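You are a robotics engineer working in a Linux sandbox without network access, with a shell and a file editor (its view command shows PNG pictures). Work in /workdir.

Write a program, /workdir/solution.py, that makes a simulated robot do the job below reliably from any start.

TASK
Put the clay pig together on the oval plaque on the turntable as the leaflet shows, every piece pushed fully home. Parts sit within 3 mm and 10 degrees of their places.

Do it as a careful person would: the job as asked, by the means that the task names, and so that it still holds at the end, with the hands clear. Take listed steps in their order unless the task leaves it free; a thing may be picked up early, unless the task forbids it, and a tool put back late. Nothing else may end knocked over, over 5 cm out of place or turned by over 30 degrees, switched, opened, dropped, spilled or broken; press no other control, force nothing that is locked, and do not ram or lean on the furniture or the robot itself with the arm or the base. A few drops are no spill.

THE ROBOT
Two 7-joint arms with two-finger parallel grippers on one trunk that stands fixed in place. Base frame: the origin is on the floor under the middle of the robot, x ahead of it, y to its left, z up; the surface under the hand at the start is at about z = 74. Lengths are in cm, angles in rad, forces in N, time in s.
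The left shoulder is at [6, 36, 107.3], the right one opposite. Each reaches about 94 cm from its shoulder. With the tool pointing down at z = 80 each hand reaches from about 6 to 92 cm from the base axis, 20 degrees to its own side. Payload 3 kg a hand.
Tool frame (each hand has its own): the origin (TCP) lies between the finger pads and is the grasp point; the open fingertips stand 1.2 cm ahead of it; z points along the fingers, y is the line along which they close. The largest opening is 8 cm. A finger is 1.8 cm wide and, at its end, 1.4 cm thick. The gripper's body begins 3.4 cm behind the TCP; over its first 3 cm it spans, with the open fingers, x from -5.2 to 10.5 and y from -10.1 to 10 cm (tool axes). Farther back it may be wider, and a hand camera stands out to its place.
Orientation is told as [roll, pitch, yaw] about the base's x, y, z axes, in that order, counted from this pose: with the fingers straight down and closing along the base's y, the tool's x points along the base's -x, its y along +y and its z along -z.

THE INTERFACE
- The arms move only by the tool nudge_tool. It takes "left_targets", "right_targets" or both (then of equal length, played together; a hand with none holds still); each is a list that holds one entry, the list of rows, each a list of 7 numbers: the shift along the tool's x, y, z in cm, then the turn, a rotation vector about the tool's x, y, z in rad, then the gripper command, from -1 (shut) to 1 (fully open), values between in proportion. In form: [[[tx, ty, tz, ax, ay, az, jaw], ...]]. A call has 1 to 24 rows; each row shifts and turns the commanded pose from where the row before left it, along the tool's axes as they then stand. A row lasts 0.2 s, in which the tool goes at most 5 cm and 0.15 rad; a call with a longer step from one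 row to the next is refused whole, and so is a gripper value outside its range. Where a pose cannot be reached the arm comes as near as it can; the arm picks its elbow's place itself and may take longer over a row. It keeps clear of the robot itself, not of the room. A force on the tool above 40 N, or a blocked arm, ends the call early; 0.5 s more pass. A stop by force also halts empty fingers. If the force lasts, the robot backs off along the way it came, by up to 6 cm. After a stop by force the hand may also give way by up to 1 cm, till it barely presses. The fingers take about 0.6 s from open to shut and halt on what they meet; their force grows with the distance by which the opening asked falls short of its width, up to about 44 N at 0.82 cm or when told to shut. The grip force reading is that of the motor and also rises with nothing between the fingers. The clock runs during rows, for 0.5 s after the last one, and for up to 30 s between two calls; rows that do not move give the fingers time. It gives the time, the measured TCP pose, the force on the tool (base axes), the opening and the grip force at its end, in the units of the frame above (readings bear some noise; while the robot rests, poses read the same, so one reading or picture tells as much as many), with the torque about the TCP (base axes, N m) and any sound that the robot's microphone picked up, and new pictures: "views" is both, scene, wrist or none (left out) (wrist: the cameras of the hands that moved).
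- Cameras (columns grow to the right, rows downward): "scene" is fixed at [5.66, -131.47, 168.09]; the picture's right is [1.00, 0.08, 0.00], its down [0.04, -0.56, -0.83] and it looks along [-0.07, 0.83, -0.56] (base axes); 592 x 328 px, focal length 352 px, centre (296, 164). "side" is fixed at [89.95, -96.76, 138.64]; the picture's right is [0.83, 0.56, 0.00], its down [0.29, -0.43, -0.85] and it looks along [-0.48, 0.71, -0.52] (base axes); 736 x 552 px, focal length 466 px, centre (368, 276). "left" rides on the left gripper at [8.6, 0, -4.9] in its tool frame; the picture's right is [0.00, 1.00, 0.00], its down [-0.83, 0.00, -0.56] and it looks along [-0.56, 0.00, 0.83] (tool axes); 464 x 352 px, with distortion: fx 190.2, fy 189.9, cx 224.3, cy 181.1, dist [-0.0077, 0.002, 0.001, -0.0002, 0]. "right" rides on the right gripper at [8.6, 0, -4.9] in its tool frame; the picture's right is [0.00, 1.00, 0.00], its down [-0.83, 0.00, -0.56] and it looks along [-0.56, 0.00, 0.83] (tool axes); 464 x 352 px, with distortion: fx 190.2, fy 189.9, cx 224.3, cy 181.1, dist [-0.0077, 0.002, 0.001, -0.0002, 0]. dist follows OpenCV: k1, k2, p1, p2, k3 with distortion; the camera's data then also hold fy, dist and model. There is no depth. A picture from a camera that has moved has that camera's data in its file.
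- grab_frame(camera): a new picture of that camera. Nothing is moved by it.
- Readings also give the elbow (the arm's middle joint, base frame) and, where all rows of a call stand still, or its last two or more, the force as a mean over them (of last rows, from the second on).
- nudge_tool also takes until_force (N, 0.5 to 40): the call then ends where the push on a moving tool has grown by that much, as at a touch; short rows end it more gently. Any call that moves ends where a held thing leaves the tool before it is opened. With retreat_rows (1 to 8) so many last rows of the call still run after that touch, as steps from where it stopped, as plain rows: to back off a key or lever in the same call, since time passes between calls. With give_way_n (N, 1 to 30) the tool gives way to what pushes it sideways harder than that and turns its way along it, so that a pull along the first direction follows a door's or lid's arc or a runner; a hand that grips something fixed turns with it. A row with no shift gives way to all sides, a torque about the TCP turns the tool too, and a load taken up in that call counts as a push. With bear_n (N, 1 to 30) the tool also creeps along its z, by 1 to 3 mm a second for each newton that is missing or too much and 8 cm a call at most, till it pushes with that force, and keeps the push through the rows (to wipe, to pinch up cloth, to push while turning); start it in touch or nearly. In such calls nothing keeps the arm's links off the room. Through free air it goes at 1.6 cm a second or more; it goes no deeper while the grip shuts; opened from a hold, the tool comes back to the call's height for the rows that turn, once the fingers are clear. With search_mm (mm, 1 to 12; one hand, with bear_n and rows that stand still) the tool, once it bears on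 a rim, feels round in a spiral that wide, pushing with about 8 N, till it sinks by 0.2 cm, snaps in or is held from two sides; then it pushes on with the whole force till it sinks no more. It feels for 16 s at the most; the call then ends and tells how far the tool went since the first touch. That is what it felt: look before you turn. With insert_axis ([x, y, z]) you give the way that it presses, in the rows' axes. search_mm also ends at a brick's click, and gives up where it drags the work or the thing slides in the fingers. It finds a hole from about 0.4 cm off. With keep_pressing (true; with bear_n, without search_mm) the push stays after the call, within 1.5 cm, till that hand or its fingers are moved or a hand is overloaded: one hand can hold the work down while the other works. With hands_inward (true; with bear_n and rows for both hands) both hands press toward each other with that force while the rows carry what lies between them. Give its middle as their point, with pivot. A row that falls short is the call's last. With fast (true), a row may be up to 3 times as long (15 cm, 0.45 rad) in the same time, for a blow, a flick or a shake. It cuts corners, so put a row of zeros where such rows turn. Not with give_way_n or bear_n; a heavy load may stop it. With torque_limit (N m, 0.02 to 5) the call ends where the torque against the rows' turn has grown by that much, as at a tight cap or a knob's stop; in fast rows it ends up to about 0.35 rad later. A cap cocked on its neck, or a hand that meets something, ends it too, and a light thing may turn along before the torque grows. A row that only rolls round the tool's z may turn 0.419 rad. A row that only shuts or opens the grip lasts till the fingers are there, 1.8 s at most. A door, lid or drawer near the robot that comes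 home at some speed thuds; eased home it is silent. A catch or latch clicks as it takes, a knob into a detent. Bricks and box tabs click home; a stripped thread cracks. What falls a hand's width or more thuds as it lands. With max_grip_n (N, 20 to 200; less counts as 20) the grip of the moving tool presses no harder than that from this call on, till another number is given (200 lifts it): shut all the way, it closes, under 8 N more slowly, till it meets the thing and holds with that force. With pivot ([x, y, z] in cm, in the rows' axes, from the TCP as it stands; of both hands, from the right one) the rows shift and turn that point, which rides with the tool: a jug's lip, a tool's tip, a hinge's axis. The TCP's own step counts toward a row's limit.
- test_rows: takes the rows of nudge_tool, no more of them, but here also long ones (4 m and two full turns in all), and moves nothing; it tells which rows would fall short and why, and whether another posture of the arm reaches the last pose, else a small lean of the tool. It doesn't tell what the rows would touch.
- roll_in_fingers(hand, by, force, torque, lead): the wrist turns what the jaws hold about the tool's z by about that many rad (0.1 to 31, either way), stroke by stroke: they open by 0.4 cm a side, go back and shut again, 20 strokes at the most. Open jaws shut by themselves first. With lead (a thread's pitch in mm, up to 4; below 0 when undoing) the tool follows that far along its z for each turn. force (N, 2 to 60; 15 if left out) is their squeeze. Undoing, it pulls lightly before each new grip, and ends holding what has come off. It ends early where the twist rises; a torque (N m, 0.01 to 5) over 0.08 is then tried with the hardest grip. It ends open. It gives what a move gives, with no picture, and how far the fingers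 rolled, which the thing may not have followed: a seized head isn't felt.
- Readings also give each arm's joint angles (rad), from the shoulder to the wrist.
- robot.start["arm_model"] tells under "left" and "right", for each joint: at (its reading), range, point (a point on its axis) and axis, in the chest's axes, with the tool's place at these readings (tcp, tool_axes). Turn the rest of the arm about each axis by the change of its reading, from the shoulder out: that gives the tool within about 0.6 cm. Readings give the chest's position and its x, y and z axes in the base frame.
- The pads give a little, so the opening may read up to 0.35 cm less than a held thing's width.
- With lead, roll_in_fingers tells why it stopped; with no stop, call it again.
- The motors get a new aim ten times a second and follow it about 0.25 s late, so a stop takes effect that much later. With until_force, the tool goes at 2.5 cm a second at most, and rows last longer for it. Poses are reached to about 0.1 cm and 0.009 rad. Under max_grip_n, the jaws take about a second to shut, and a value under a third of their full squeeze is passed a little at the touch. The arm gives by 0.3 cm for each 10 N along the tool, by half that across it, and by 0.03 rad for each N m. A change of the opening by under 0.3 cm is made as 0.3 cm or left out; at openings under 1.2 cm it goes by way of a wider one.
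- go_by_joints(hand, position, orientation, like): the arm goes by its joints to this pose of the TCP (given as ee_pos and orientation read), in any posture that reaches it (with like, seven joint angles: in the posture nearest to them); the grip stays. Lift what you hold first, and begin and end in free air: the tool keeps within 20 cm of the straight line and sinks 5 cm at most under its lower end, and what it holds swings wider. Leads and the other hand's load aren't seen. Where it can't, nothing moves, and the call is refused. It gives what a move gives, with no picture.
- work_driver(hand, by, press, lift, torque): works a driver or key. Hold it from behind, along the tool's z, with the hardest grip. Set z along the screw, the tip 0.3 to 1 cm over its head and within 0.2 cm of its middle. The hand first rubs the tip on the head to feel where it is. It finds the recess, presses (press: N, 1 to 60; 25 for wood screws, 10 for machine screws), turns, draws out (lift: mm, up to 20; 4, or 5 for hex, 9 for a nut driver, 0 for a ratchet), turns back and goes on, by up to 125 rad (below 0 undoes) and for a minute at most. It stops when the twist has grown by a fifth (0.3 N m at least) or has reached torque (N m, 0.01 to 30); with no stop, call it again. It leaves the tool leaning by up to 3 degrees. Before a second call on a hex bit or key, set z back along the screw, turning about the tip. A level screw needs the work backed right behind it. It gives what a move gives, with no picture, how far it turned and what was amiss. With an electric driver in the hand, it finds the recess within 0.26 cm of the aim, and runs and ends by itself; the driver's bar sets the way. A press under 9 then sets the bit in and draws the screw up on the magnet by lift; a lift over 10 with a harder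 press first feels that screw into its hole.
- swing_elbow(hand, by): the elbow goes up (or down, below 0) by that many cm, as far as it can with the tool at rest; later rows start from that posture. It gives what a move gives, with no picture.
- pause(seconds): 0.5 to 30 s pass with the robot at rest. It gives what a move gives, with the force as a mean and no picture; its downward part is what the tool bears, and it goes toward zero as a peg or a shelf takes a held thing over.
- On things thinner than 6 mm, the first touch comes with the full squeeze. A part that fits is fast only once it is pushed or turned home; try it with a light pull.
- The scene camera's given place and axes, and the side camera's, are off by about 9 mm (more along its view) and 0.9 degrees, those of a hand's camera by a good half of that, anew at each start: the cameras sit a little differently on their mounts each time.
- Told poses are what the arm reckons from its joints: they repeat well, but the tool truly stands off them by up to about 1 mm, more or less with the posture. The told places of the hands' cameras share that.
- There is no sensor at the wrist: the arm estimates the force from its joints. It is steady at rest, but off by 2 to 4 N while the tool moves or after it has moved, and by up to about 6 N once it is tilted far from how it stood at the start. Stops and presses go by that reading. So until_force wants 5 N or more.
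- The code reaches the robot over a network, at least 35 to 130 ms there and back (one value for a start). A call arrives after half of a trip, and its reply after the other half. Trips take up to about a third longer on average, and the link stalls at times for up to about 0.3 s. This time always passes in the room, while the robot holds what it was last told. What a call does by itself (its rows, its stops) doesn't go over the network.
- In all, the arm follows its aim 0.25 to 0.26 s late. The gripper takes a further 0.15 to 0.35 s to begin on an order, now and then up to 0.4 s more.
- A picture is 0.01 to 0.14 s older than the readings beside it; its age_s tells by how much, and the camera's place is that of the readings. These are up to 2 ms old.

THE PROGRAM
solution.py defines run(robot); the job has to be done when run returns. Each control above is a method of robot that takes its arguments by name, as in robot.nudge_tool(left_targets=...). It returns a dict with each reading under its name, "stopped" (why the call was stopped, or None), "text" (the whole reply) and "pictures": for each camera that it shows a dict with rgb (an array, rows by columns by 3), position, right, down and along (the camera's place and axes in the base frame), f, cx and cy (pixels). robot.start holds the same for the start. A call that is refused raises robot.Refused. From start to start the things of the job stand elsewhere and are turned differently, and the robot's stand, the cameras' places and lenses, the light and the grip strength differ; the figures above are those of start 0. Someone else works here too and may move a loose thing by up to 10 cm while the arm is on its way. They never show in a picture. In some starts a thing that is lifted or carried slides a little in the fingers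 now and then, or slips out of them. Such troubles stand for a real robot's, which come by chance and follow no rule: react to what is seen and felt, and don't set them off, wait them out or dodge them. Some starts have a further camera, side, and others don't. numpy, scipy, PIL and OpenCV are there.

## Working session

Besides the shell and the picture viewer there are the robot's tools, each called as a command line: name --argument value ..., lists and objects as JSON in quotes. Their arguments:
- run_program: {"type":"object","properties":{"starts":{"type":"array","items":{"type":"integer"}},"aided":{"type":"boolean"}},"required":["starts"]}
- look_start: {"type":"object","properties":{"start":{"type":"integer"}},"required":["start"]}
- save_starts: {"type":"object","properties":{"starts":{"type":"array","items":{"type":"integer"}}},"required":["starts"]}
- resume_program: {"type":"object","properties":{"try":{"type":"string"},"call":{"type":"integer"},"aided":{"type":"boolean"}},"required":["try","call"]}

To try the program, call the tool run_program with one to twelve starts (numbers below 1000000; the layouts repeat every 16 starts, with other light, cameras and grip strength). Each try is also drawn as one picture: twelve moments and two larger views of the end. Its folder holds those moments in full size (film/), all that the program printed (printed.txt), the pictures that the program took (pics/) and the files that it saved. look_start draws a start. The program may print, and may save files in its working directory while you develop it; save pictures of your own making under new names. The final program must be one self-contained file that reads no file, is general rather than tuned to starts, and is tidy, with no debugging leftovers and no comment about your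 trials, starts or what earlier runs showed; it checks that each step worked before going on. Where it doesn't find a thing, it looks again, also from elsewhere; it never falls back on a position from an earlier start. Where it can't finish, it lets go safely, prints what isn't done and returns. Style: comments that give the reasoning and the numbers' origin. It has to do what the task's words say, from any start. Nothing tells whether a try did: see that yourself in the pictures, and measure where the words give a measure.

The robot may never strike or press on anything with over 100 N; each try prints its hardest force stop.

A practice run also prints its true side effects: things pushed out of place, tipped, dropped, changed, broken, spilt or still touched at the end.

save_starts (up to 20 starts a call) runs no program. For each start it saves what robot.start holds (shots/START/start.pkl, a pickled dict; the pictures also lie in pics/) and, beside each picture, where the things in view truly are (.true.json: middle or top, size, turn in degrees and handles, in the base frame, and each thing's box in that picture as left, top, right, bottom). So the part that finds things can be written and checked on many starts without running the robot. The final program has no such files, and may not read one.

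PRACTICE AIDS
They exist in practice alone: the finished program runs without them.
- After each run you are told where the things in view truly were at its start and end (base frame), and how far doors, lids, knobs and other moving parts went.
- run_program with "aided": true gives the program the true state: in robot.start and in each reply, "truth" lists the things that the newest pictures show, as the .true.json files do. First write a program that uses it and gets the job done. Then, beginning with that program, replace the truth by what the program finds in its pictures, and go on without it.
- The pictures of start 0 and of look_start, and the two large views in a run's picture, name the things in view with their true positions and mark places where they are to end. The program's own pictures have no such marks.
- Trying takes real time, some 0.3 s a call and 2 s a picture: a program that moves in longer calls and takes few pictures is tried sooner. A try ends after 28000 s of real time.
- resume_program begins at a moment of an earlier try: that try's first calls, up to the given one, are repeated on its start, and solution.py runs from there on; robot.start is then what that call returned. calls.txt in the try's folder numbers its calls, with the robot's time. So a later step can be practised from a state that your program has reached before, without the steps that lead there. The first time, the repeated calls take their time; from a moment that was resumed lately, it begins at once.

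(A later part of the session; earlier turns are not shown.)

View /workdir/v/a.png

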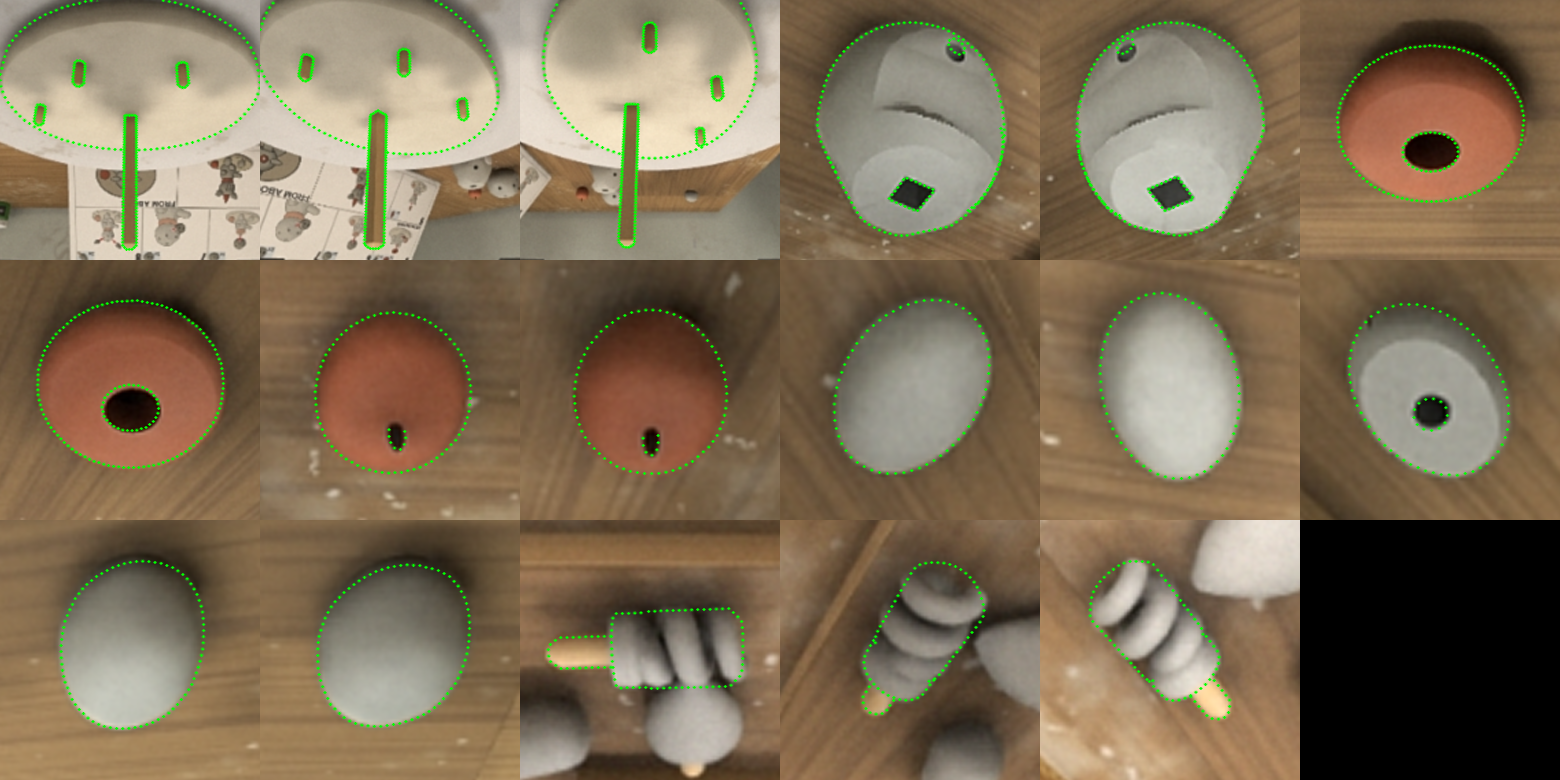

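```bash
cd /workdir; ls -la . src dev runs
```

```text
.:
total 64
drwxr-xr-x  9 agent agent  4096 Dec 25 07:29 .
drwxr-xr-x 22 root  root   4096 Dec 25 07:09 ..
drwxr-xr-x  2 agent agent  4096 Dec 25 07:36 dev
-rwxr-xr-x  1 agent agent    72 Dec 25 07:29 lastlog
drwxr-xr-x  2 agent agent  4096 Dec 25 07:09 pics
drwxr-xr-x  9 agent agent  4096 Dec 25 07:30 runs
drwxr-xr-x 18 agent agent  4096 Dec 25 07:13 shots
-rw-r--r--  1 agent agent 12357 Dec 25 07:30 solution.py
drwxr-xr-x  2 agent agent  4096 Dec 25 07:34 src
drwxr-xr-x  3 agent agent  4096 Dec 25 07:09 start0
-rw-r--r--  1 agent agent   477 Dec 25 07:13 tool_truth.py
drwxr-xr-x  2 agent agent  4096 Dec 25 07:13 v

dev:
total 72
drwxr-xr-x 2 agent agent 4096 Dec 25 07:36 .
drwxr-xr-x 9 agent agent 4096 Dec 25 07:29 ..
-rw-r--r-- 1 agent agent 2908 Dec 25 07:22 base.py
-rw-r--r-- 1 agent agent 2013 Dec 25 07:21 cal1.py
-rw-r--r-- 1 agent agent  713 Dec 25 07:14 e1.py
-rw-r--r-- 1 agent agent  427 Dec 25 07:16 e2.py
-rw-r--r-- 1 agent agent 1108 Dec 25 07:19 e3.py
-rw-r--r-- 1 agent agent 1678 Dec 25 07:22 e4.py
-rw-r--r-- 1 agent agent 1139 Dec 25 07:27 e5.py
-rw-r--r-- 1 agent agent 1439 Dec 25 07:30 e6.py
-rw-r--r-- 1 agent agent 1960 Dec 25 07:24 geo.py
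-rw-r--r-- 1 agent agent 2491 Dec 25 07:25 meas1.py
-rw-r--r-- 1 agent agent 2599 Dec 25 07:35 sf1.py
-rw-r--r-- 1 agent agent 1957 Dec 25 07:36 sf2.py
-rw-r--r-- 1 agent agent 5010 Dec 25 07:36 shapefit.py
-rw-r--r-- 1 agent agent 1127 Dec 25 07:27 t_kin.py
-rw-r--r-- 1 agent agent 3156 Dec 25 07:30 x_base.py

runs:
total 36
drwxr-xr-x 9 agent agent 4096 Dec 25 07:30 .
drwxr-xr-x 9 agent agent 4096 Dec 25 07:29 ..
drwxr-xr-x 3 agent agent 4096 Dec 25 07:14 002_start1
drwxr-xr-x 4 agent agent 4096 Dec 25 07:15 003_start0
drwxr-xr-x 4 agent agent 4096 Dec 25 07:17 004_start11
drwxr-xr-x 4 agent agent 4096 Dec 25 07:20 005_start0
drwxr-xr-x 4 agent agent 4096 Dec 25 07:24 006_start0
drwxr-xr-x 4 agent agent 4096 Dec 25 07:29 007_start0
drwxr-xr-x 4 agent agent 4096 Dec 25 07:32 008_start2

src:
total 36
drwxr-xr-x 2 agent agent  4096 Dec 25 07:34 .
drwxr-xr-x 9 agent agent  4096 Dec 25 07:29 ..
-rw-r--r-- 1 agent agent  2864 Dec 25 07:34 a_maths.py
-rw-r--r-- 1 agent agent  4948 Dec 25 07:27 b_kin.py
-rw-r--r-- 1 agent agent  3125 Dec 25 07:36 c_solid.py
-rw-r--r-- 1 agent agent 10539 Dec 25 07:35 e_view.py
```

```bash
cd /workdir; cat src/a_maths.py src/b_kin.py src/c_solid.py
```

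```text
import itertools
from dataclasses import dataclass, field

import cv2
import numpy as np
from scipy import interpolate, ndimage, optimize
from scipy.spatial import ConvexHull
from scipy.spatial.transform import Rotation

# ----------------------------------------------------------------------------------------------
# Poses: 4 x 4 matrices, cm and rad
# ----------------------------------------------------------------------------------------------
DEG = np.pi / 180
EX, EY, EZ = np.eye(3)
TOOL_DOWN = np.diag([-1.0, 1.0, -1.0])      # the tool's axes at roll = pitch = yaw = 0
HANDS = ("left", "right")


def unit(v):
    v = np.asarray(v, float)
    return v / np.maximum(np.linalg.norm(v, axis=-1, keepdims=True), 1e-12)


def turn(vector):
    return Rotation.from_rotvec(np.asarray(vector, float)).as_matrix()


def turn_vector(matrix):
    return Rotation.from_matrix(matrix).as_rotvec()


def about(axis, angles):
    """Rotation matrices about coordinate axis 0, 1 or 2, for an array of angles."""
    angles = np.asarray(angles, float)
    i, j = (axis + 1) % 3, (axis + 2) % 3
    out = np.zeros(angles.shape + (3, 3))
    out[..., axis, axis] = 1
    out[..., i, i] = out[..., j, j] = np.cos(angles)
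    out[..., j, i] = np.sin(angles)
    out[..., i, j] = -out[..., j, i]
    return out


def pose(rot=np.eye(3), at=(0, 0, 0)):
    rot, at = np.asarray(rot, float), np.asarray(at, float)
    out = np.zeros(np.broadcast_shapes(rot.shape[:-2], at.shape[:-1]) + (4, 4))
    out[..., :3, :3], out[..., :3, 3], out[..., 3, 3] = rot, at, 1
    return out


def inverse(T):
    rot = np.swapaxes(T[..., :3, :3], -1, -2)
    return pose(rot, -(rot @ T[..., :3, 3:])[..., 0])


def place(T, points):
    """The points (n x 3, or one) as they lie when their frame has the pose T (one, or a stack)."""
    points = np.asarray(points, float)
    if points.ndim == 1:
        return T[..., :3, :3] @ points + T[..., :3, 3]
    return points @ np.swapaxes(T[..., :3, :3], -1, -2) + T[..., None, :3, 3]


def shifted(T, by):
    out = np.array(T)
    out[..., :3, 3] += by
    return out


def frame_from(z, x_near):
    """Axes with the given z, and x as near as may be to x_near."""
    z = unit(z)
    y = unit(np.cross(z, x_near))
    return np.stack([np.cross(y, z), y, np.broadcast_to(z, y.shape)], -1)


def angle_between(a, b):
    return np.arccos(np.clip(np.sum(unit(a) * unit(b), -1), -1, 1))


def turn_between(A, B):
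    return np.arccos(np.clip((np.sum(A[..., :3, :3] * B[..., :3, :3], (-1, -2)) - 1) / 2, -1, 1))


def wrap(angle):
    return (angle + np.pi) % (2 * np.pi) - np.pi


def blend(A, B, shares):
    """Poses on the straight way from A to B."""
    shares = np.asarray(shares, float)[:, None]
    swing = turn_vector(A[:3, :3].T @ B[:3, :3])
    return pose(A[:3, :3] @ turn(shares * swing), A[:3, 3] + shares * (B[:3, 3] - A[:3, 3]))


# ----------------------------------------------------------------------------------------------
# The arms' kinematics. The lengths are those of robot.start["arm_model"] with all joints at zero,
# where the arm stands straight up and its joints turn about z, y, z, y, z, y, z.
# ----------------------------------------------------------------------------------------------
UPPER_ARM = np.array([8.25, 0, 31.6])       # shoulder to elbow
FOREARM = np.array([-8.25, 0, 38.4])        # elbow to wrist
WRIST_TO_TCP = np.array([-8.8, 0, 20.7])
JOINT_MARGIN = 0.12                         # kept from each joint's end, so that short moves still fit


class Arm:
    def __init__(self, hand, start):
        model = start["arm_model"][hand]
        self.hand = hand
        self.side = 1 if hand == "left" else -1
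        self.shoulder = np.add(start["chest position"], model["point"][0])
        self.sign = np.where(np.arange(7) % 2, 1, np.sign(model["axis"][0][2]))
        self.low, self.high = np.array(model["range"]).T

    def links(self, q):
        """The frames of the elbow, the forearm's end, the wrist and the tool, for joint angles q."""
        a = np.asarray(q) * self.sign
        upper = about(2, a[..., 0]) @ about(1, a[..., 1]) @ about(2, a[..., 2])
        lower = upper @ about(1, a[..., 3])
        twisted = lower @ about(2, a[..., 4])
        wrist = twisted @ about(1, a[..., 5])
        elbow_at = self.shoulder + upper @ UPPER_ARM
        wrist_at = elbow_at + lower @ FOREARM
        return (pose(lower, elbow_at), pose(twisted, wrist_at), pose(wrist, wrist_at),
                pose(wrist @ about(2, a[..., 6]), wrist_at + wrist @ WRIST_TO_TCP))

    def tool(self, q):
        return self.links(q)[3]

    def postures(self, T, samples=110):
        """All joint angles that give the tool the pose T. With the last joint fixed the rest
        follows in closed form, so that joint is stepped through its range."""
        last = np.linspace(self.low[6], self.high[6], samples) * self.sign[6]
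        wrist = T[:3, :3] @ about(2, -last)
        reach = T[:3, 3] - wrist @ WRIST_TO_TCP - self.shoulder
        upper, fore = np.linalg.norm(UPPER_ARM), np.linalg.norm(FOREARM)
        cosine = (np.sum(reach ** 2, 1) - upper ** 2 - fore ** 2) / (2 * upper * fore)
        bend = (np.arccos(np.clip(cosine, -1, 1)) + np.arctan2(UPPER_ARM[0], UPPER_ARM[2])
                - np.arctan2(FOREARM[0], FOREARM[2]))
        in_forearm = about(1, -bend) @ UPPER_ARM + FOREARM
        in_wrist = np.einsum("nji,nj->ni", wrist, reach)
        sine = -in_wrist[:, 1] / np.minimum(in_forearm[:, 0], -1e-6)
        keep = np.flatnonzero((np.abs(cosine) < 0.985) & (np.abs(sine) < 1))   # never quite stretched
        twist = np.arcsin(sine[keep])
        twist, keep = np.r_[twist, wrap(np.pi - twist)], np.r_[keep, keep]
        nod = wrap(np.arctan2(in_forearm[keep, 0] * np.cos(twist), in_forearm[keep, 2])
                   - np.arctan2(in_wrist[keep, 0], in_wrist[keep, 2]))
        r = wrist[keep] @ about(1, -nod) @ about(2, -twist) @ about(1, -bend[keep])
        lean = np.arccos(np.clip(r[:, 2, 2], -1, 1))
        first, third = np.arctan2(r[:, 1, 2], r[:, 0, 2]), np.arctan2(r[:, 2, 1], -r[:, 2, 0])
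        rest = np.c_[bend[keep], twist, nod, last[keep]]
        q = np.r_[np.c_[first, lean, third, rest],
                  np.c_[wrap(first + np.pi), -lean, wrap(third + np.pi), rest]] * self.sign
        return q[np.all((q > self.low + JOINT_MARGIN) & (q < self.high - JOINT_MARGIN), 1)]

    def awkwardness(self, q):
        """Small for an elbow that stands up over the line from shoulder to wrist, for an arm that is
        not stretched and for joints far from their ends."""
        room = np.minimum(q - self.low, self.high - q)
        return (0.5 * q[..., 0] ** 2 + 0.8 * q[..., 2] ** 2 + 0.3 * q[..., 4] ** 2
                + 6 * np.sum(np.maximum(0.5 - room, 0) ** 2, -1)
                + 6 * np.maximum(1.15 - q[..., 3], 0) ** 2)

    def follow(self, q, poses):
        """Joint angles along a run of tool poses when each step moves the joints least, as the
        robot's own straight moves roughly do; None where that leaves the joints' ranges."""
        out = []
        for T in poses:
            for _ in range(8):
                near = self.tool(q + np.r_[np.zeros((1, 7)), 1e-4 * np.eye(7)])
                miss = np.c_[(T[:3, 3] - near[:, :3, 3]) / 30,
                             turn_vector(T[:3, :3] @ np.swapaxes(near[:, :3, :3], 1, 2))]
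                if np.linalg.norm(miss[0]) < 1e-3:
                    break
                slope = (miss[0] - miss[1:]).T / 1e-4
                q = q + slope.T @ np.linalg.solve(slope @ slope.T + 1e-4 * np.eye(6), miss[0])
            else:
                return None
            if np.any(q < self.low + 0.03) or np.any(q > self.high - 0.03) or q[3] < 0.7:
                return None
            out.append(q)
        return np.array(out)


# ----------------------------------------------------------------------------------------------
# Shapes: every thing is a few convex solids, each of one colour
# ----------------------------------------------------------------------------------------------
class Solid:
    def __init__(self, points, colour):
        hull = ConvexHull(points)
        self.points, self.colour = np.asarray(points, float)[hull.vertices], colour
        self.planes = np.unique(hull.equations.round(5), axis=0)
        self.middle = (self.points.min(0) + self.points.max(0)) / 2
        self.radius = np.linalg.norm(self.points - self.middle, axis=1).max()

    def entry(self, origin, rays):
        """How far along each unit ray from origin the solid begins; infinite where it is missed."""
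        out = np.full(len(rays), np.inf)
        along = rays @ (self.middle - origin)
        near = np.sum((self.middle - origin) ** 2) - along ** 2 < self.radius ** 2
        if near.any():
            slope = rays[near] @ self.planes[:, :3].T
            t = -(self.planes[:, :3] @ origin + self.planes[:, 3]) / np.where(slope == 0, 1e-12, slope)
            first, last = np.where(slope < 0, t, -np.inf).max(1), np.where(slope >= 0, t, np.inf).min(1)
            out[near] = np.where((first < last) & (last > 0), first, np.inf)
        return out


def lathe(profile, stretch=1.0, sides=28, rings=0):
    """Points of a shape turned about z from (height, radius) pairs; stretch scales its y."""
    z, r = np.array(profile, float).T
    if rings:
        steps = np.linspace(0, len(z) - 1, rings)
        z, r = interpolate.CubicSpline(np.arange(len(z)), np.c_[z, r])(steps).T
    a = 2 * np.pi * np.arange(sides) / sides
    return np.stack([np.outer(r, np.cos(a)), stretch * np.outer(r, np.sin(a)),
                     np.outer(z, np.ones(sides))], -1).reshape(-1, 3)


def ball(at, radii):
    a = np.linspace(0.15, np.pi - 0.15, 7)
    return lathe(np.c_[np.cos(a), np.sin(a)], sides=12) * radii * 1.015 + at


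def box(low, high):
    return np.array(list(itertools.product(*zip(low, high))), float)


def cut(points, faces):
    """The points, with those beyond the faces (poses, z outward) drawn in toward the middle."""
    centre = points.mean(0)
    for face in faces:
        over = (points - centre) @ face[:3, 2] / ((face[:3, 3] - centre) @ face[:3, 2])
        points = centre + (points - centre) / np.maximum(over, 1)[:, None]
    return points


def mark(face, radius, stretch=1.0, sides=14):
    """A dark spot on a face: the mouth of a hole or a painted mark."""
    return Solid(place(face, lathe([(0, radius), (0.03, radius)], stretch, sides)), "dark")


def face_at(at, azimuth, elevation):
    """A face of the pig, which looks along -y; azimuth 90 is its +x side (degrees). The face's z
    points outward and its x lies level, or across the pig where it faces sideways or up."""
    a, e = azimuth * DEG, elevation * DEG
    out = np.array([np.sin(a) * np.cos(e), -np.cos(a) * np.cos(e), np.sin(e)])
    return pose(frame_from(out, EX), at)


@dataclass
class Thing:
    kind: str
    solids: list
    T: np.ndarray
```

```bash
cd /workdir; cat src/e_view.py; cat dev/x_base.py; cat tool_truth.py lastlog
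```

```text
# ----------------------------------------------------------------------------------------------
# Pictures, and fitting shapes to their edges
# ----------------------------------------------------------------------------------------------
def step(x):
    return 0.5 + 0.5 * np.tanh(x)


class View:
    """A hand camera's picture. Colours are told by ratios, which shade leaves alone: warmth,
    log(R / B), is 0.6 on the wood and 0.1 on the clay; redness is 0 on both and 0.27 on red parts."""

    def __init__(self, picture, mount=np.eye(4), balance=(1, 1, 1)):
        axes = np.array([picture["right"], picture["down"], picture["along"]], float).T
        self.told = pose(Rotation.from_matrix(axes).as_matrix(), picture["position"])
        self.T = self.told @ mount
        self.focal = np.array([picture["f"], picture.get("fy", picture["f"])])
        self.centre = np.array([picture["cx"], picture["cy"]])
        self.dist = np.array(picture.get("dist", np.zeros(5)), float)
        self.rgb = picture["rgb"] * np.array(balance, np.float32)
        self.size = np.array(self.rgb.shape[1::-1])
        self.screens = []           # the fingers: things that hide others in this picture only

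    def project(self, points, T=None):
        """Pixels of points given in the base frame, or in a frame with the pose T."""
        p = place(inverse(self.T) if T is None else inverse(self.T) @ T, points)
        return self.pixels(p)

    def pixels(self, p):
        depth = np.maximum(p[..., 2], 0.5)
        x, y = p[..., 0] / depth, p[..., 1] / depth
        k1, k2, p1, p2, k3 = self.dist
        r = np.minimum(x * x + y * y, 4)
        grow = 1 + r * (k1 + r * (k2 + r * k3))
        return np.stack([x * grow + 2 * p1 * x * y + p2 * (r + 2 * x * x),
                         y * grow + p1 * (r + 2 * y * y) + 2 * p2 * x * y], -1) * self.focal + self.centre

    def rays(self, pixels):
        flat = (pixels - self.centre) / self.focal
        for _ in range(2):
            flat = flat + (pixels - self.pixels(np.c_[flat, np.ones(len(flat))])) / self.focal
        return unit(np.c_[flat, np.ones(len(flat))] @ self.T[:3, :3].T)

    def holds(self, pixels, border=2):
        return np.all((pixels > border) & (pixels < self.size - 1 - border), -1)

    def sample(self, pixels, image=None):
        flat = pixels.reshape(-1, 2).astype(np.float32)
        image = self.rgb if image is None else image
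        out = [cv2.remap(image, flat[None, i:i + 30000], None, cv2.INTER_LINEAR,
                         borderMode=cv2.BORDER_REPLICATE)[0] for i in range(0, len(flat), 30000)]
        return np.concatenate(out).reshape(pixels.shape[:-1] + image.shape[2:])


def tones(rgb):
    """Lightness, warmth and redness. The 6 keeps the grain of dark pixels out of the ratios."""
    r, g, b = np.moveaxis(np.log(rgb + 6), -1, 0)
    return (r + g + b) / 3, r - b, (r - g) - 0.62 * (g - b)


def looks_like(colour, light, warmth, redness):
    if colour in ("clay", "white"):
        return step((0.38 - warmth) / 0.07) * step((0.14 - redness) / 0.05)
    if colour == "red":
        return step((redness - 0.13) / 0.05)
    if colour == "wood":
        return step((warmth - 0.27) / 0.08) * step((0.15 - redness) / 0.05)
    return np.ones_like(light)


def first_hits(things, origin, rays, but=None):
    """For each ray the distance to the first solid that it meets, and that solid's colour."""
    distance, colour = np.full(len(rays), np.inf), np.full(len(rays), "", "U5")
    for thing in things:
        own, own_rays = place(inverse(thing.T), origin), rays @ thing.T[:3, :3]
        for solid in thing.solids:
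            if but is None or thing is not but[0] or solid is not but[1]:
                t = solid.entry(own, own_rays)
                colour[t < distance] = solid.colour
                distance = np.minimum(distance, t)
    return distance, colour


def outline(view, thing, others, spacing=2.0):
    """The thing's edges as they should show: points in its own frame, the outward direction in the
    picture, and the colour inside. Hidden edges are left out, and those against the same colour."""
    points, normals, colours = [np.zeros((0, 3))], [np.zeros((0, 2))], []
    eye = view.T[:3, 3]
    around = [thing] + view.screens + list(others)
    for solid in thing.solids:
        uv = view.project(solid.points, thing.T)
        ring = cv2.convexHull(uv.astype(np.float32), returnPoints=False).ravel()
        ring = np.r_[ring, ring[0]]
        length = np.r_[0, np.cumsum(np.linalg.norm(np.diff(uv[ring], axis=0), axis=1))]
        if length[-1] < 5 or not view.holds(uv).any():
            continue
        count = int(np.clip(length[-1] / spacing, 8, 110))
        s = (np.arange(count) + 0.5) * length[-1] / count
        ahead, behind = (np.c_[[np.interp((s + d) % length[-1], length, c) for c in uv[ring].T]].T
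                         for d in (0.7, -0.7))
        normal = unit((ahead - behind) @ [[0, -1], [1, 0]])
        own = np.c_[[np.interp(s, length, c) for c in solid.points[ring].T]].T
        world, pixels = place(thing.T, own), view.project(own, thing.T)
        keep = view.holds(pixels, 3)
        if not keep.any():
            continue
        own, normal, world, pixels = own[keep], normal[keep], world[keep], pixels[keep]
        far = np.linalg.norm(world - eye, axis=1)
        distance, colour = first_hits(around, eye, view.rays(np.r_[pixels, pixels + 1.5 * normal]), (thing, solid))
        (on, beside), behind = distance.reshape(2, -1), colour[len(own):]
        keep = (on > far - 0.04) & (beside > far - 0.6) & (behind != solid.colour)
        points.append(own[keep])
        normals.append(normal[keep])
        colours += [solid.colour] * keep.sum()
    return np.concatenate(points), np.concatenate(normals), np.array(colours, "U5")


def find_edges(view, pixels, normals, colours, reach):
    """For each expected edge point: how many pixels outward the edge really is, and a weight."""
    offsets = np.arange(-np.ceil(reach) - 2, np.ceil(reach) + 2.1, 0.5)
    line = pixels[:, None] + offsets[:, None] * normals[:, None]
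    beside = 0.7 * normals[:, None] @ [[0, -1], [1, 0]]
    rgb = (view.sample(line - beside) + view.sample(line + beside)) / 2
    tone = np.stack(tones(rgb), -1)
    inner, change = tone[:, 1:-7], tone[:, 6:-2] - tone[:, 2:-6]
    strength = np.linalg.norm(change * [0.8, 1.6, 3.0], axis=-1)
    for colour in set(colours):
        rows = colours == colour
        if colour == "dark":
            strength[rows] = np.maximum(change[rows, :, 0], 0)
        else:
            strength[rows] *= looks_like(colour, *np.moveaxis(inner[rows], -1, 0))
    best = np.argmax(strength * np.exp(-0.5 * (offsets[4:-4] / reach) ** 2), 1)
    rows = np.arange(len(pixels))
    # The edge lies where the colour is halfway between those 2 px to either side.
    window = rgb[rows[:, None], best[:, None] + np.arange(9)]
    span = window[:, :2].mean(1) - window[:, -2:].mean(1)
    share = np.einsum("nsc,nc->ns", window - window[:, -2:].mean(1)[:, None], span)
    share /= np.maximum(np.sum(span ** 2, 1), 1)[:, None]
    fine = np.clip(0.5 * share[:, 1:-1].sum(1) - 1.75, -1, 1)
    return offsets[4:-4][best] + fine, step((strength[rows, best] - 0.16) / 0.06)


def match_edges(view, thing, others, reach):
    """The thing's outline points, their outward directions, where the edges are and their weights."""
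    points, normals, colours = outline(view, thing, others)
    if not len(points):
        return points, normals, normals, np.zeros(0)
    pixels = view.project(points, thing.T)
    offsets, weights = find_edges(view, pixels, normals, colours, reach)
    return points, normals, pixels + offsets[:, None] * normals, weights


def belief(shift, swing, axes=np.eye(3)):
    """The weight of a first guess, from its spread along (cm) and about (rad) three axes."""
    both = np.kron(np.eye(2), axes)
    return both @ np.diag(1 / np.r_[np.broadcast_to(shift, 3), np.broadcast_to(swing, 3)] ** 2) @ both.T


def middle(thing):
    return place(thing.T, thing.solids[0].middle)


def fit(things, views, others, beliefs, reaches=(4, 2.5, 1.5), mount_belief=None):
    """Moves the things till their outlines lie on the pictures' edges, looking as many pixels to
    either side as each of reaches says. With mount_belief the camera's seat on its hand is
    corrected too. Returns, for each thing, how many outline points found their edge, of how many."""
    count = len(things) + (mount_belief is not None)
    weight = np.zeros((6 * count, 6 * count))
    for i, block in enumerate(list(beliefs) + [mount_belief] * (mount_belief is not None)):
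        weight[6 * i:6 * i + 6, 6 * i:6 * i + 6] = block
    moved = np.zeros(6 * count)
    for reach in reaches:
        matches = [(i, view, *match_edges(view, thing, [t for t in things if t is not thing] + list(others), reach))
                   for i, thing in enumerate(things) for view in views]
        for _ in range(4):
            normal, pull, tally = weight.copy(), -weight @ moved, np.zeros((len(things), 2))
            for i, view, points, normals, edges, trust in matches:
                world = place(things[i].T, points)
                p = place(inverse(view.T), world)
                miss = np.sum((edges - view.pixels(p)) * normals, 1)
                slope = normals * view.focal / p[:, 2:]
                slope = np.c_[slope, -np.sum(slope * p[:, :2], 1) / p[:, 2]]
                in_base = slope @ view.T[:3, :3].T
                rows = np.zeros((len(p), 6 * count))
                rows[:, 6 * i:6 * i + 6] = np.c_[in_base, np.cross(world - middle(things[i]), in_base)]
                if mount_belief is not None:
                    rows[:, -6:] = -np.c_[slope, np.cross(p, slope)]
                # Wrong edges are many pixels off and right ones a fraction of one.
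                w = trust / (1 + (miss / (0.4 * reach)) ** 2)
                normal += rows.T @ (w[:, None] * rows)
                pull += rows.T @ (w * miss)
                tally[i] += np.sum(trust * np.exp(-0.5 * (miss / 0.8) ** 2)), len(miss)
            change = np.linalg.solve(normal, pull)
            moved += change
            for thing, d in zip(things, change.reshape(-1, 6)):
                pivot = middle(thing)
                thing.T = pose(turn(d[3:]), pivot + d[:3]) @ shifted(thing.T, -pivot)
            if mount_belief is not None:
                for view in views:
                    view.T = view.T @ pose(turn(change[-3:]), change[-6:-3])
    return tally


import sys,pickle,time
class Tee:
    def __init__(s): s.f=open('log.txt','w',buffering=1)
    def write(s,t): s.f.write(t)
    def flush(s): pass
np.set_printoptions(precision=3,suppress=True,linewidth=160)
def T_of(r,h): return pose(Rotation.from_euler('xyz',r[h+'_orientation']).as_matrix()@TOOL_DOWN,r[h+'_ee_pos'])
def dirn(az,el): return np.array([np.cos(el*DEG)*np.cos(az*DEG),np.cos(el*DEG)*np.sin(az*DEG),np.sin(el*DEG)])
class X:
    def __init__(s,robot):
        sys.stdout=Tee()
        s.r=robot;s.last=robot.start;s.log=[]
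        S=pickle.load(open('/workdir/shots/0/start.pkl','rb'))
        s.arm={h:Arm(h,S) for h in HANDS}
        s.jaw={h:1. if robot.start[h+'_finger_gap']>7.5 else (-1. if robot.start[h+'_gripper_force']>15 else robot.start[h+'_finger_gap']/4-1) for h in HANDS}
    def T(s,h): return T_of(s.last,h)
    def q(s,h): return np.array(s.last[h+'_joint angles'])
    def rep(s,h,tag,T=None):
        r=s.last;M=s.T(h)
        e='' if T is None else f" err {M[:3,3]-T[:3,3]} {turn_vector(M[:3,:3]@T[:3,:3].T)}"
        print(f"{r['t']:6.1f} {h[0]} {tag} at {M[:3,3]}{e} F {r[h+'_force']} M {r[h+'_moment']} gap {r[h+'_finger_gap']} {r[h+'_gripper_force']}",r['stopped'] or '',r.get('sound',''))
    def goto(s,h,T,q=None):
        A=s.arm[h]
        if q is None:
            Q=A.postures(T);q=Q[(A.awkwardness(Q)+0.02*np.sum((Q-s.q(h))**2,1)).argmin()]
        q0=s.q(h);n=int(np.ceil(np.abs(q-q0).max()/1.2))
        for i in range(1,n+1):
            qi=q0+(q-q0)*i/n;Ti=A.tool(qi) if i<n else T
            s.last=s.r.go_by_joints(hand=h,position=Ti[:3,3].tolist(),orientation=Rotation.from_matrix(Ti[:3,:3]@TOOL_DOWN).as_euler('xyz').tolist(),like=qi.tolist())
        s.rep(h,f'goto dq {np.abs(s.q(h)-q).max():.2f}',T)
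    def rows(s,h,T,step=4,A=None,jaw=None):
        A=s.T(h) if A is None else A
        n=int(max(1,np.ceil(np.linalg.norm(T[:3,3]-A[:3,3])/step),np.ceil(turn_between(A,T)/0.12)))
        P=blend(A,T,np.linspace(0,1,n+1));d=inverse(P[:-1])@P[1:]
        return np.c_[d[:,:3,3],turn_vector(d[:,:3,:3]),np.full(n,s.jaw[h] if jaw is None else jaw)].tolist()
    def call(s,h,rows,**kw):
        s.last=s.r.nudge_tool(**{h+'_targets':[rows]},**kw);s.jaw[h]=rows[-1][6];return s.last
    def move(s,h,T,step=4,tag='move',**kw):
        s.call(h,s.rows(h,T,step),**kw);s.rep(h,tag,T)
    def grip(s,h,gap,**kw):
        s.call(h,[[0]*6+[gap/4-1]],**kw);s.rep(h,'grip')
    def shot(s,h,tag=''):
        r=s.r.grab_frame(camera=h)
        s.log.append(dict(tag=tag,hand=h,pic=r['pictures'][h],read={k:v for k,v in s.last.items() if k not in('pictures','text')},truth=r.get('truth')))
        pickle.dump(s.log,open('log.pkl','wb'))
        return r
    def true(s,h,*names):
        r=s.shot(h,'true')
        for t in r.get('truth') or []:
            if any(n in t['name'] for n in names): print('   TRUE',t['name'],t['centre'],t.get('yaw'),t.get('tilt'),t.get('now',''))
CAM=np.array([8.6,0,-4.9])
def lookat(target,dist,az,pitch,off):
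    R=about(2,az*DEG)@about(1,-pitch*DEG)@TOOL_DOWN
    a=(34.3-off)*DEG
    return pose(R,np.array(target,float)-R@(CAM+dist*np.array([-np.sin(a),0,np.cos(a)])))
import json,glob,sys
def truth(s):
    out={}
    for f in sorted(glob.glob(f'/workdir/shots/{s}/pics/*.true.json')):
        for t in json.load(open(f))['things']:
            out[(t['name'],tuple(t['centre']))]=t
    return [out[k] for k in sorted(out)]
if __name__=='__main__':
  for s in sys.argv[1:]:
    print('---',s)
    for t in truth(s):
        print(f"{t['name'][:22]:22s}",t['centre'],t.get('size'),t.get('yaw'),t.get('tilt'),t.get('foot_top_z'), t.get('now',''))
#!/bin/bash
d=$(ls -d /workdir/runs/* | sort | tail -1); cat $d/log.txt
```

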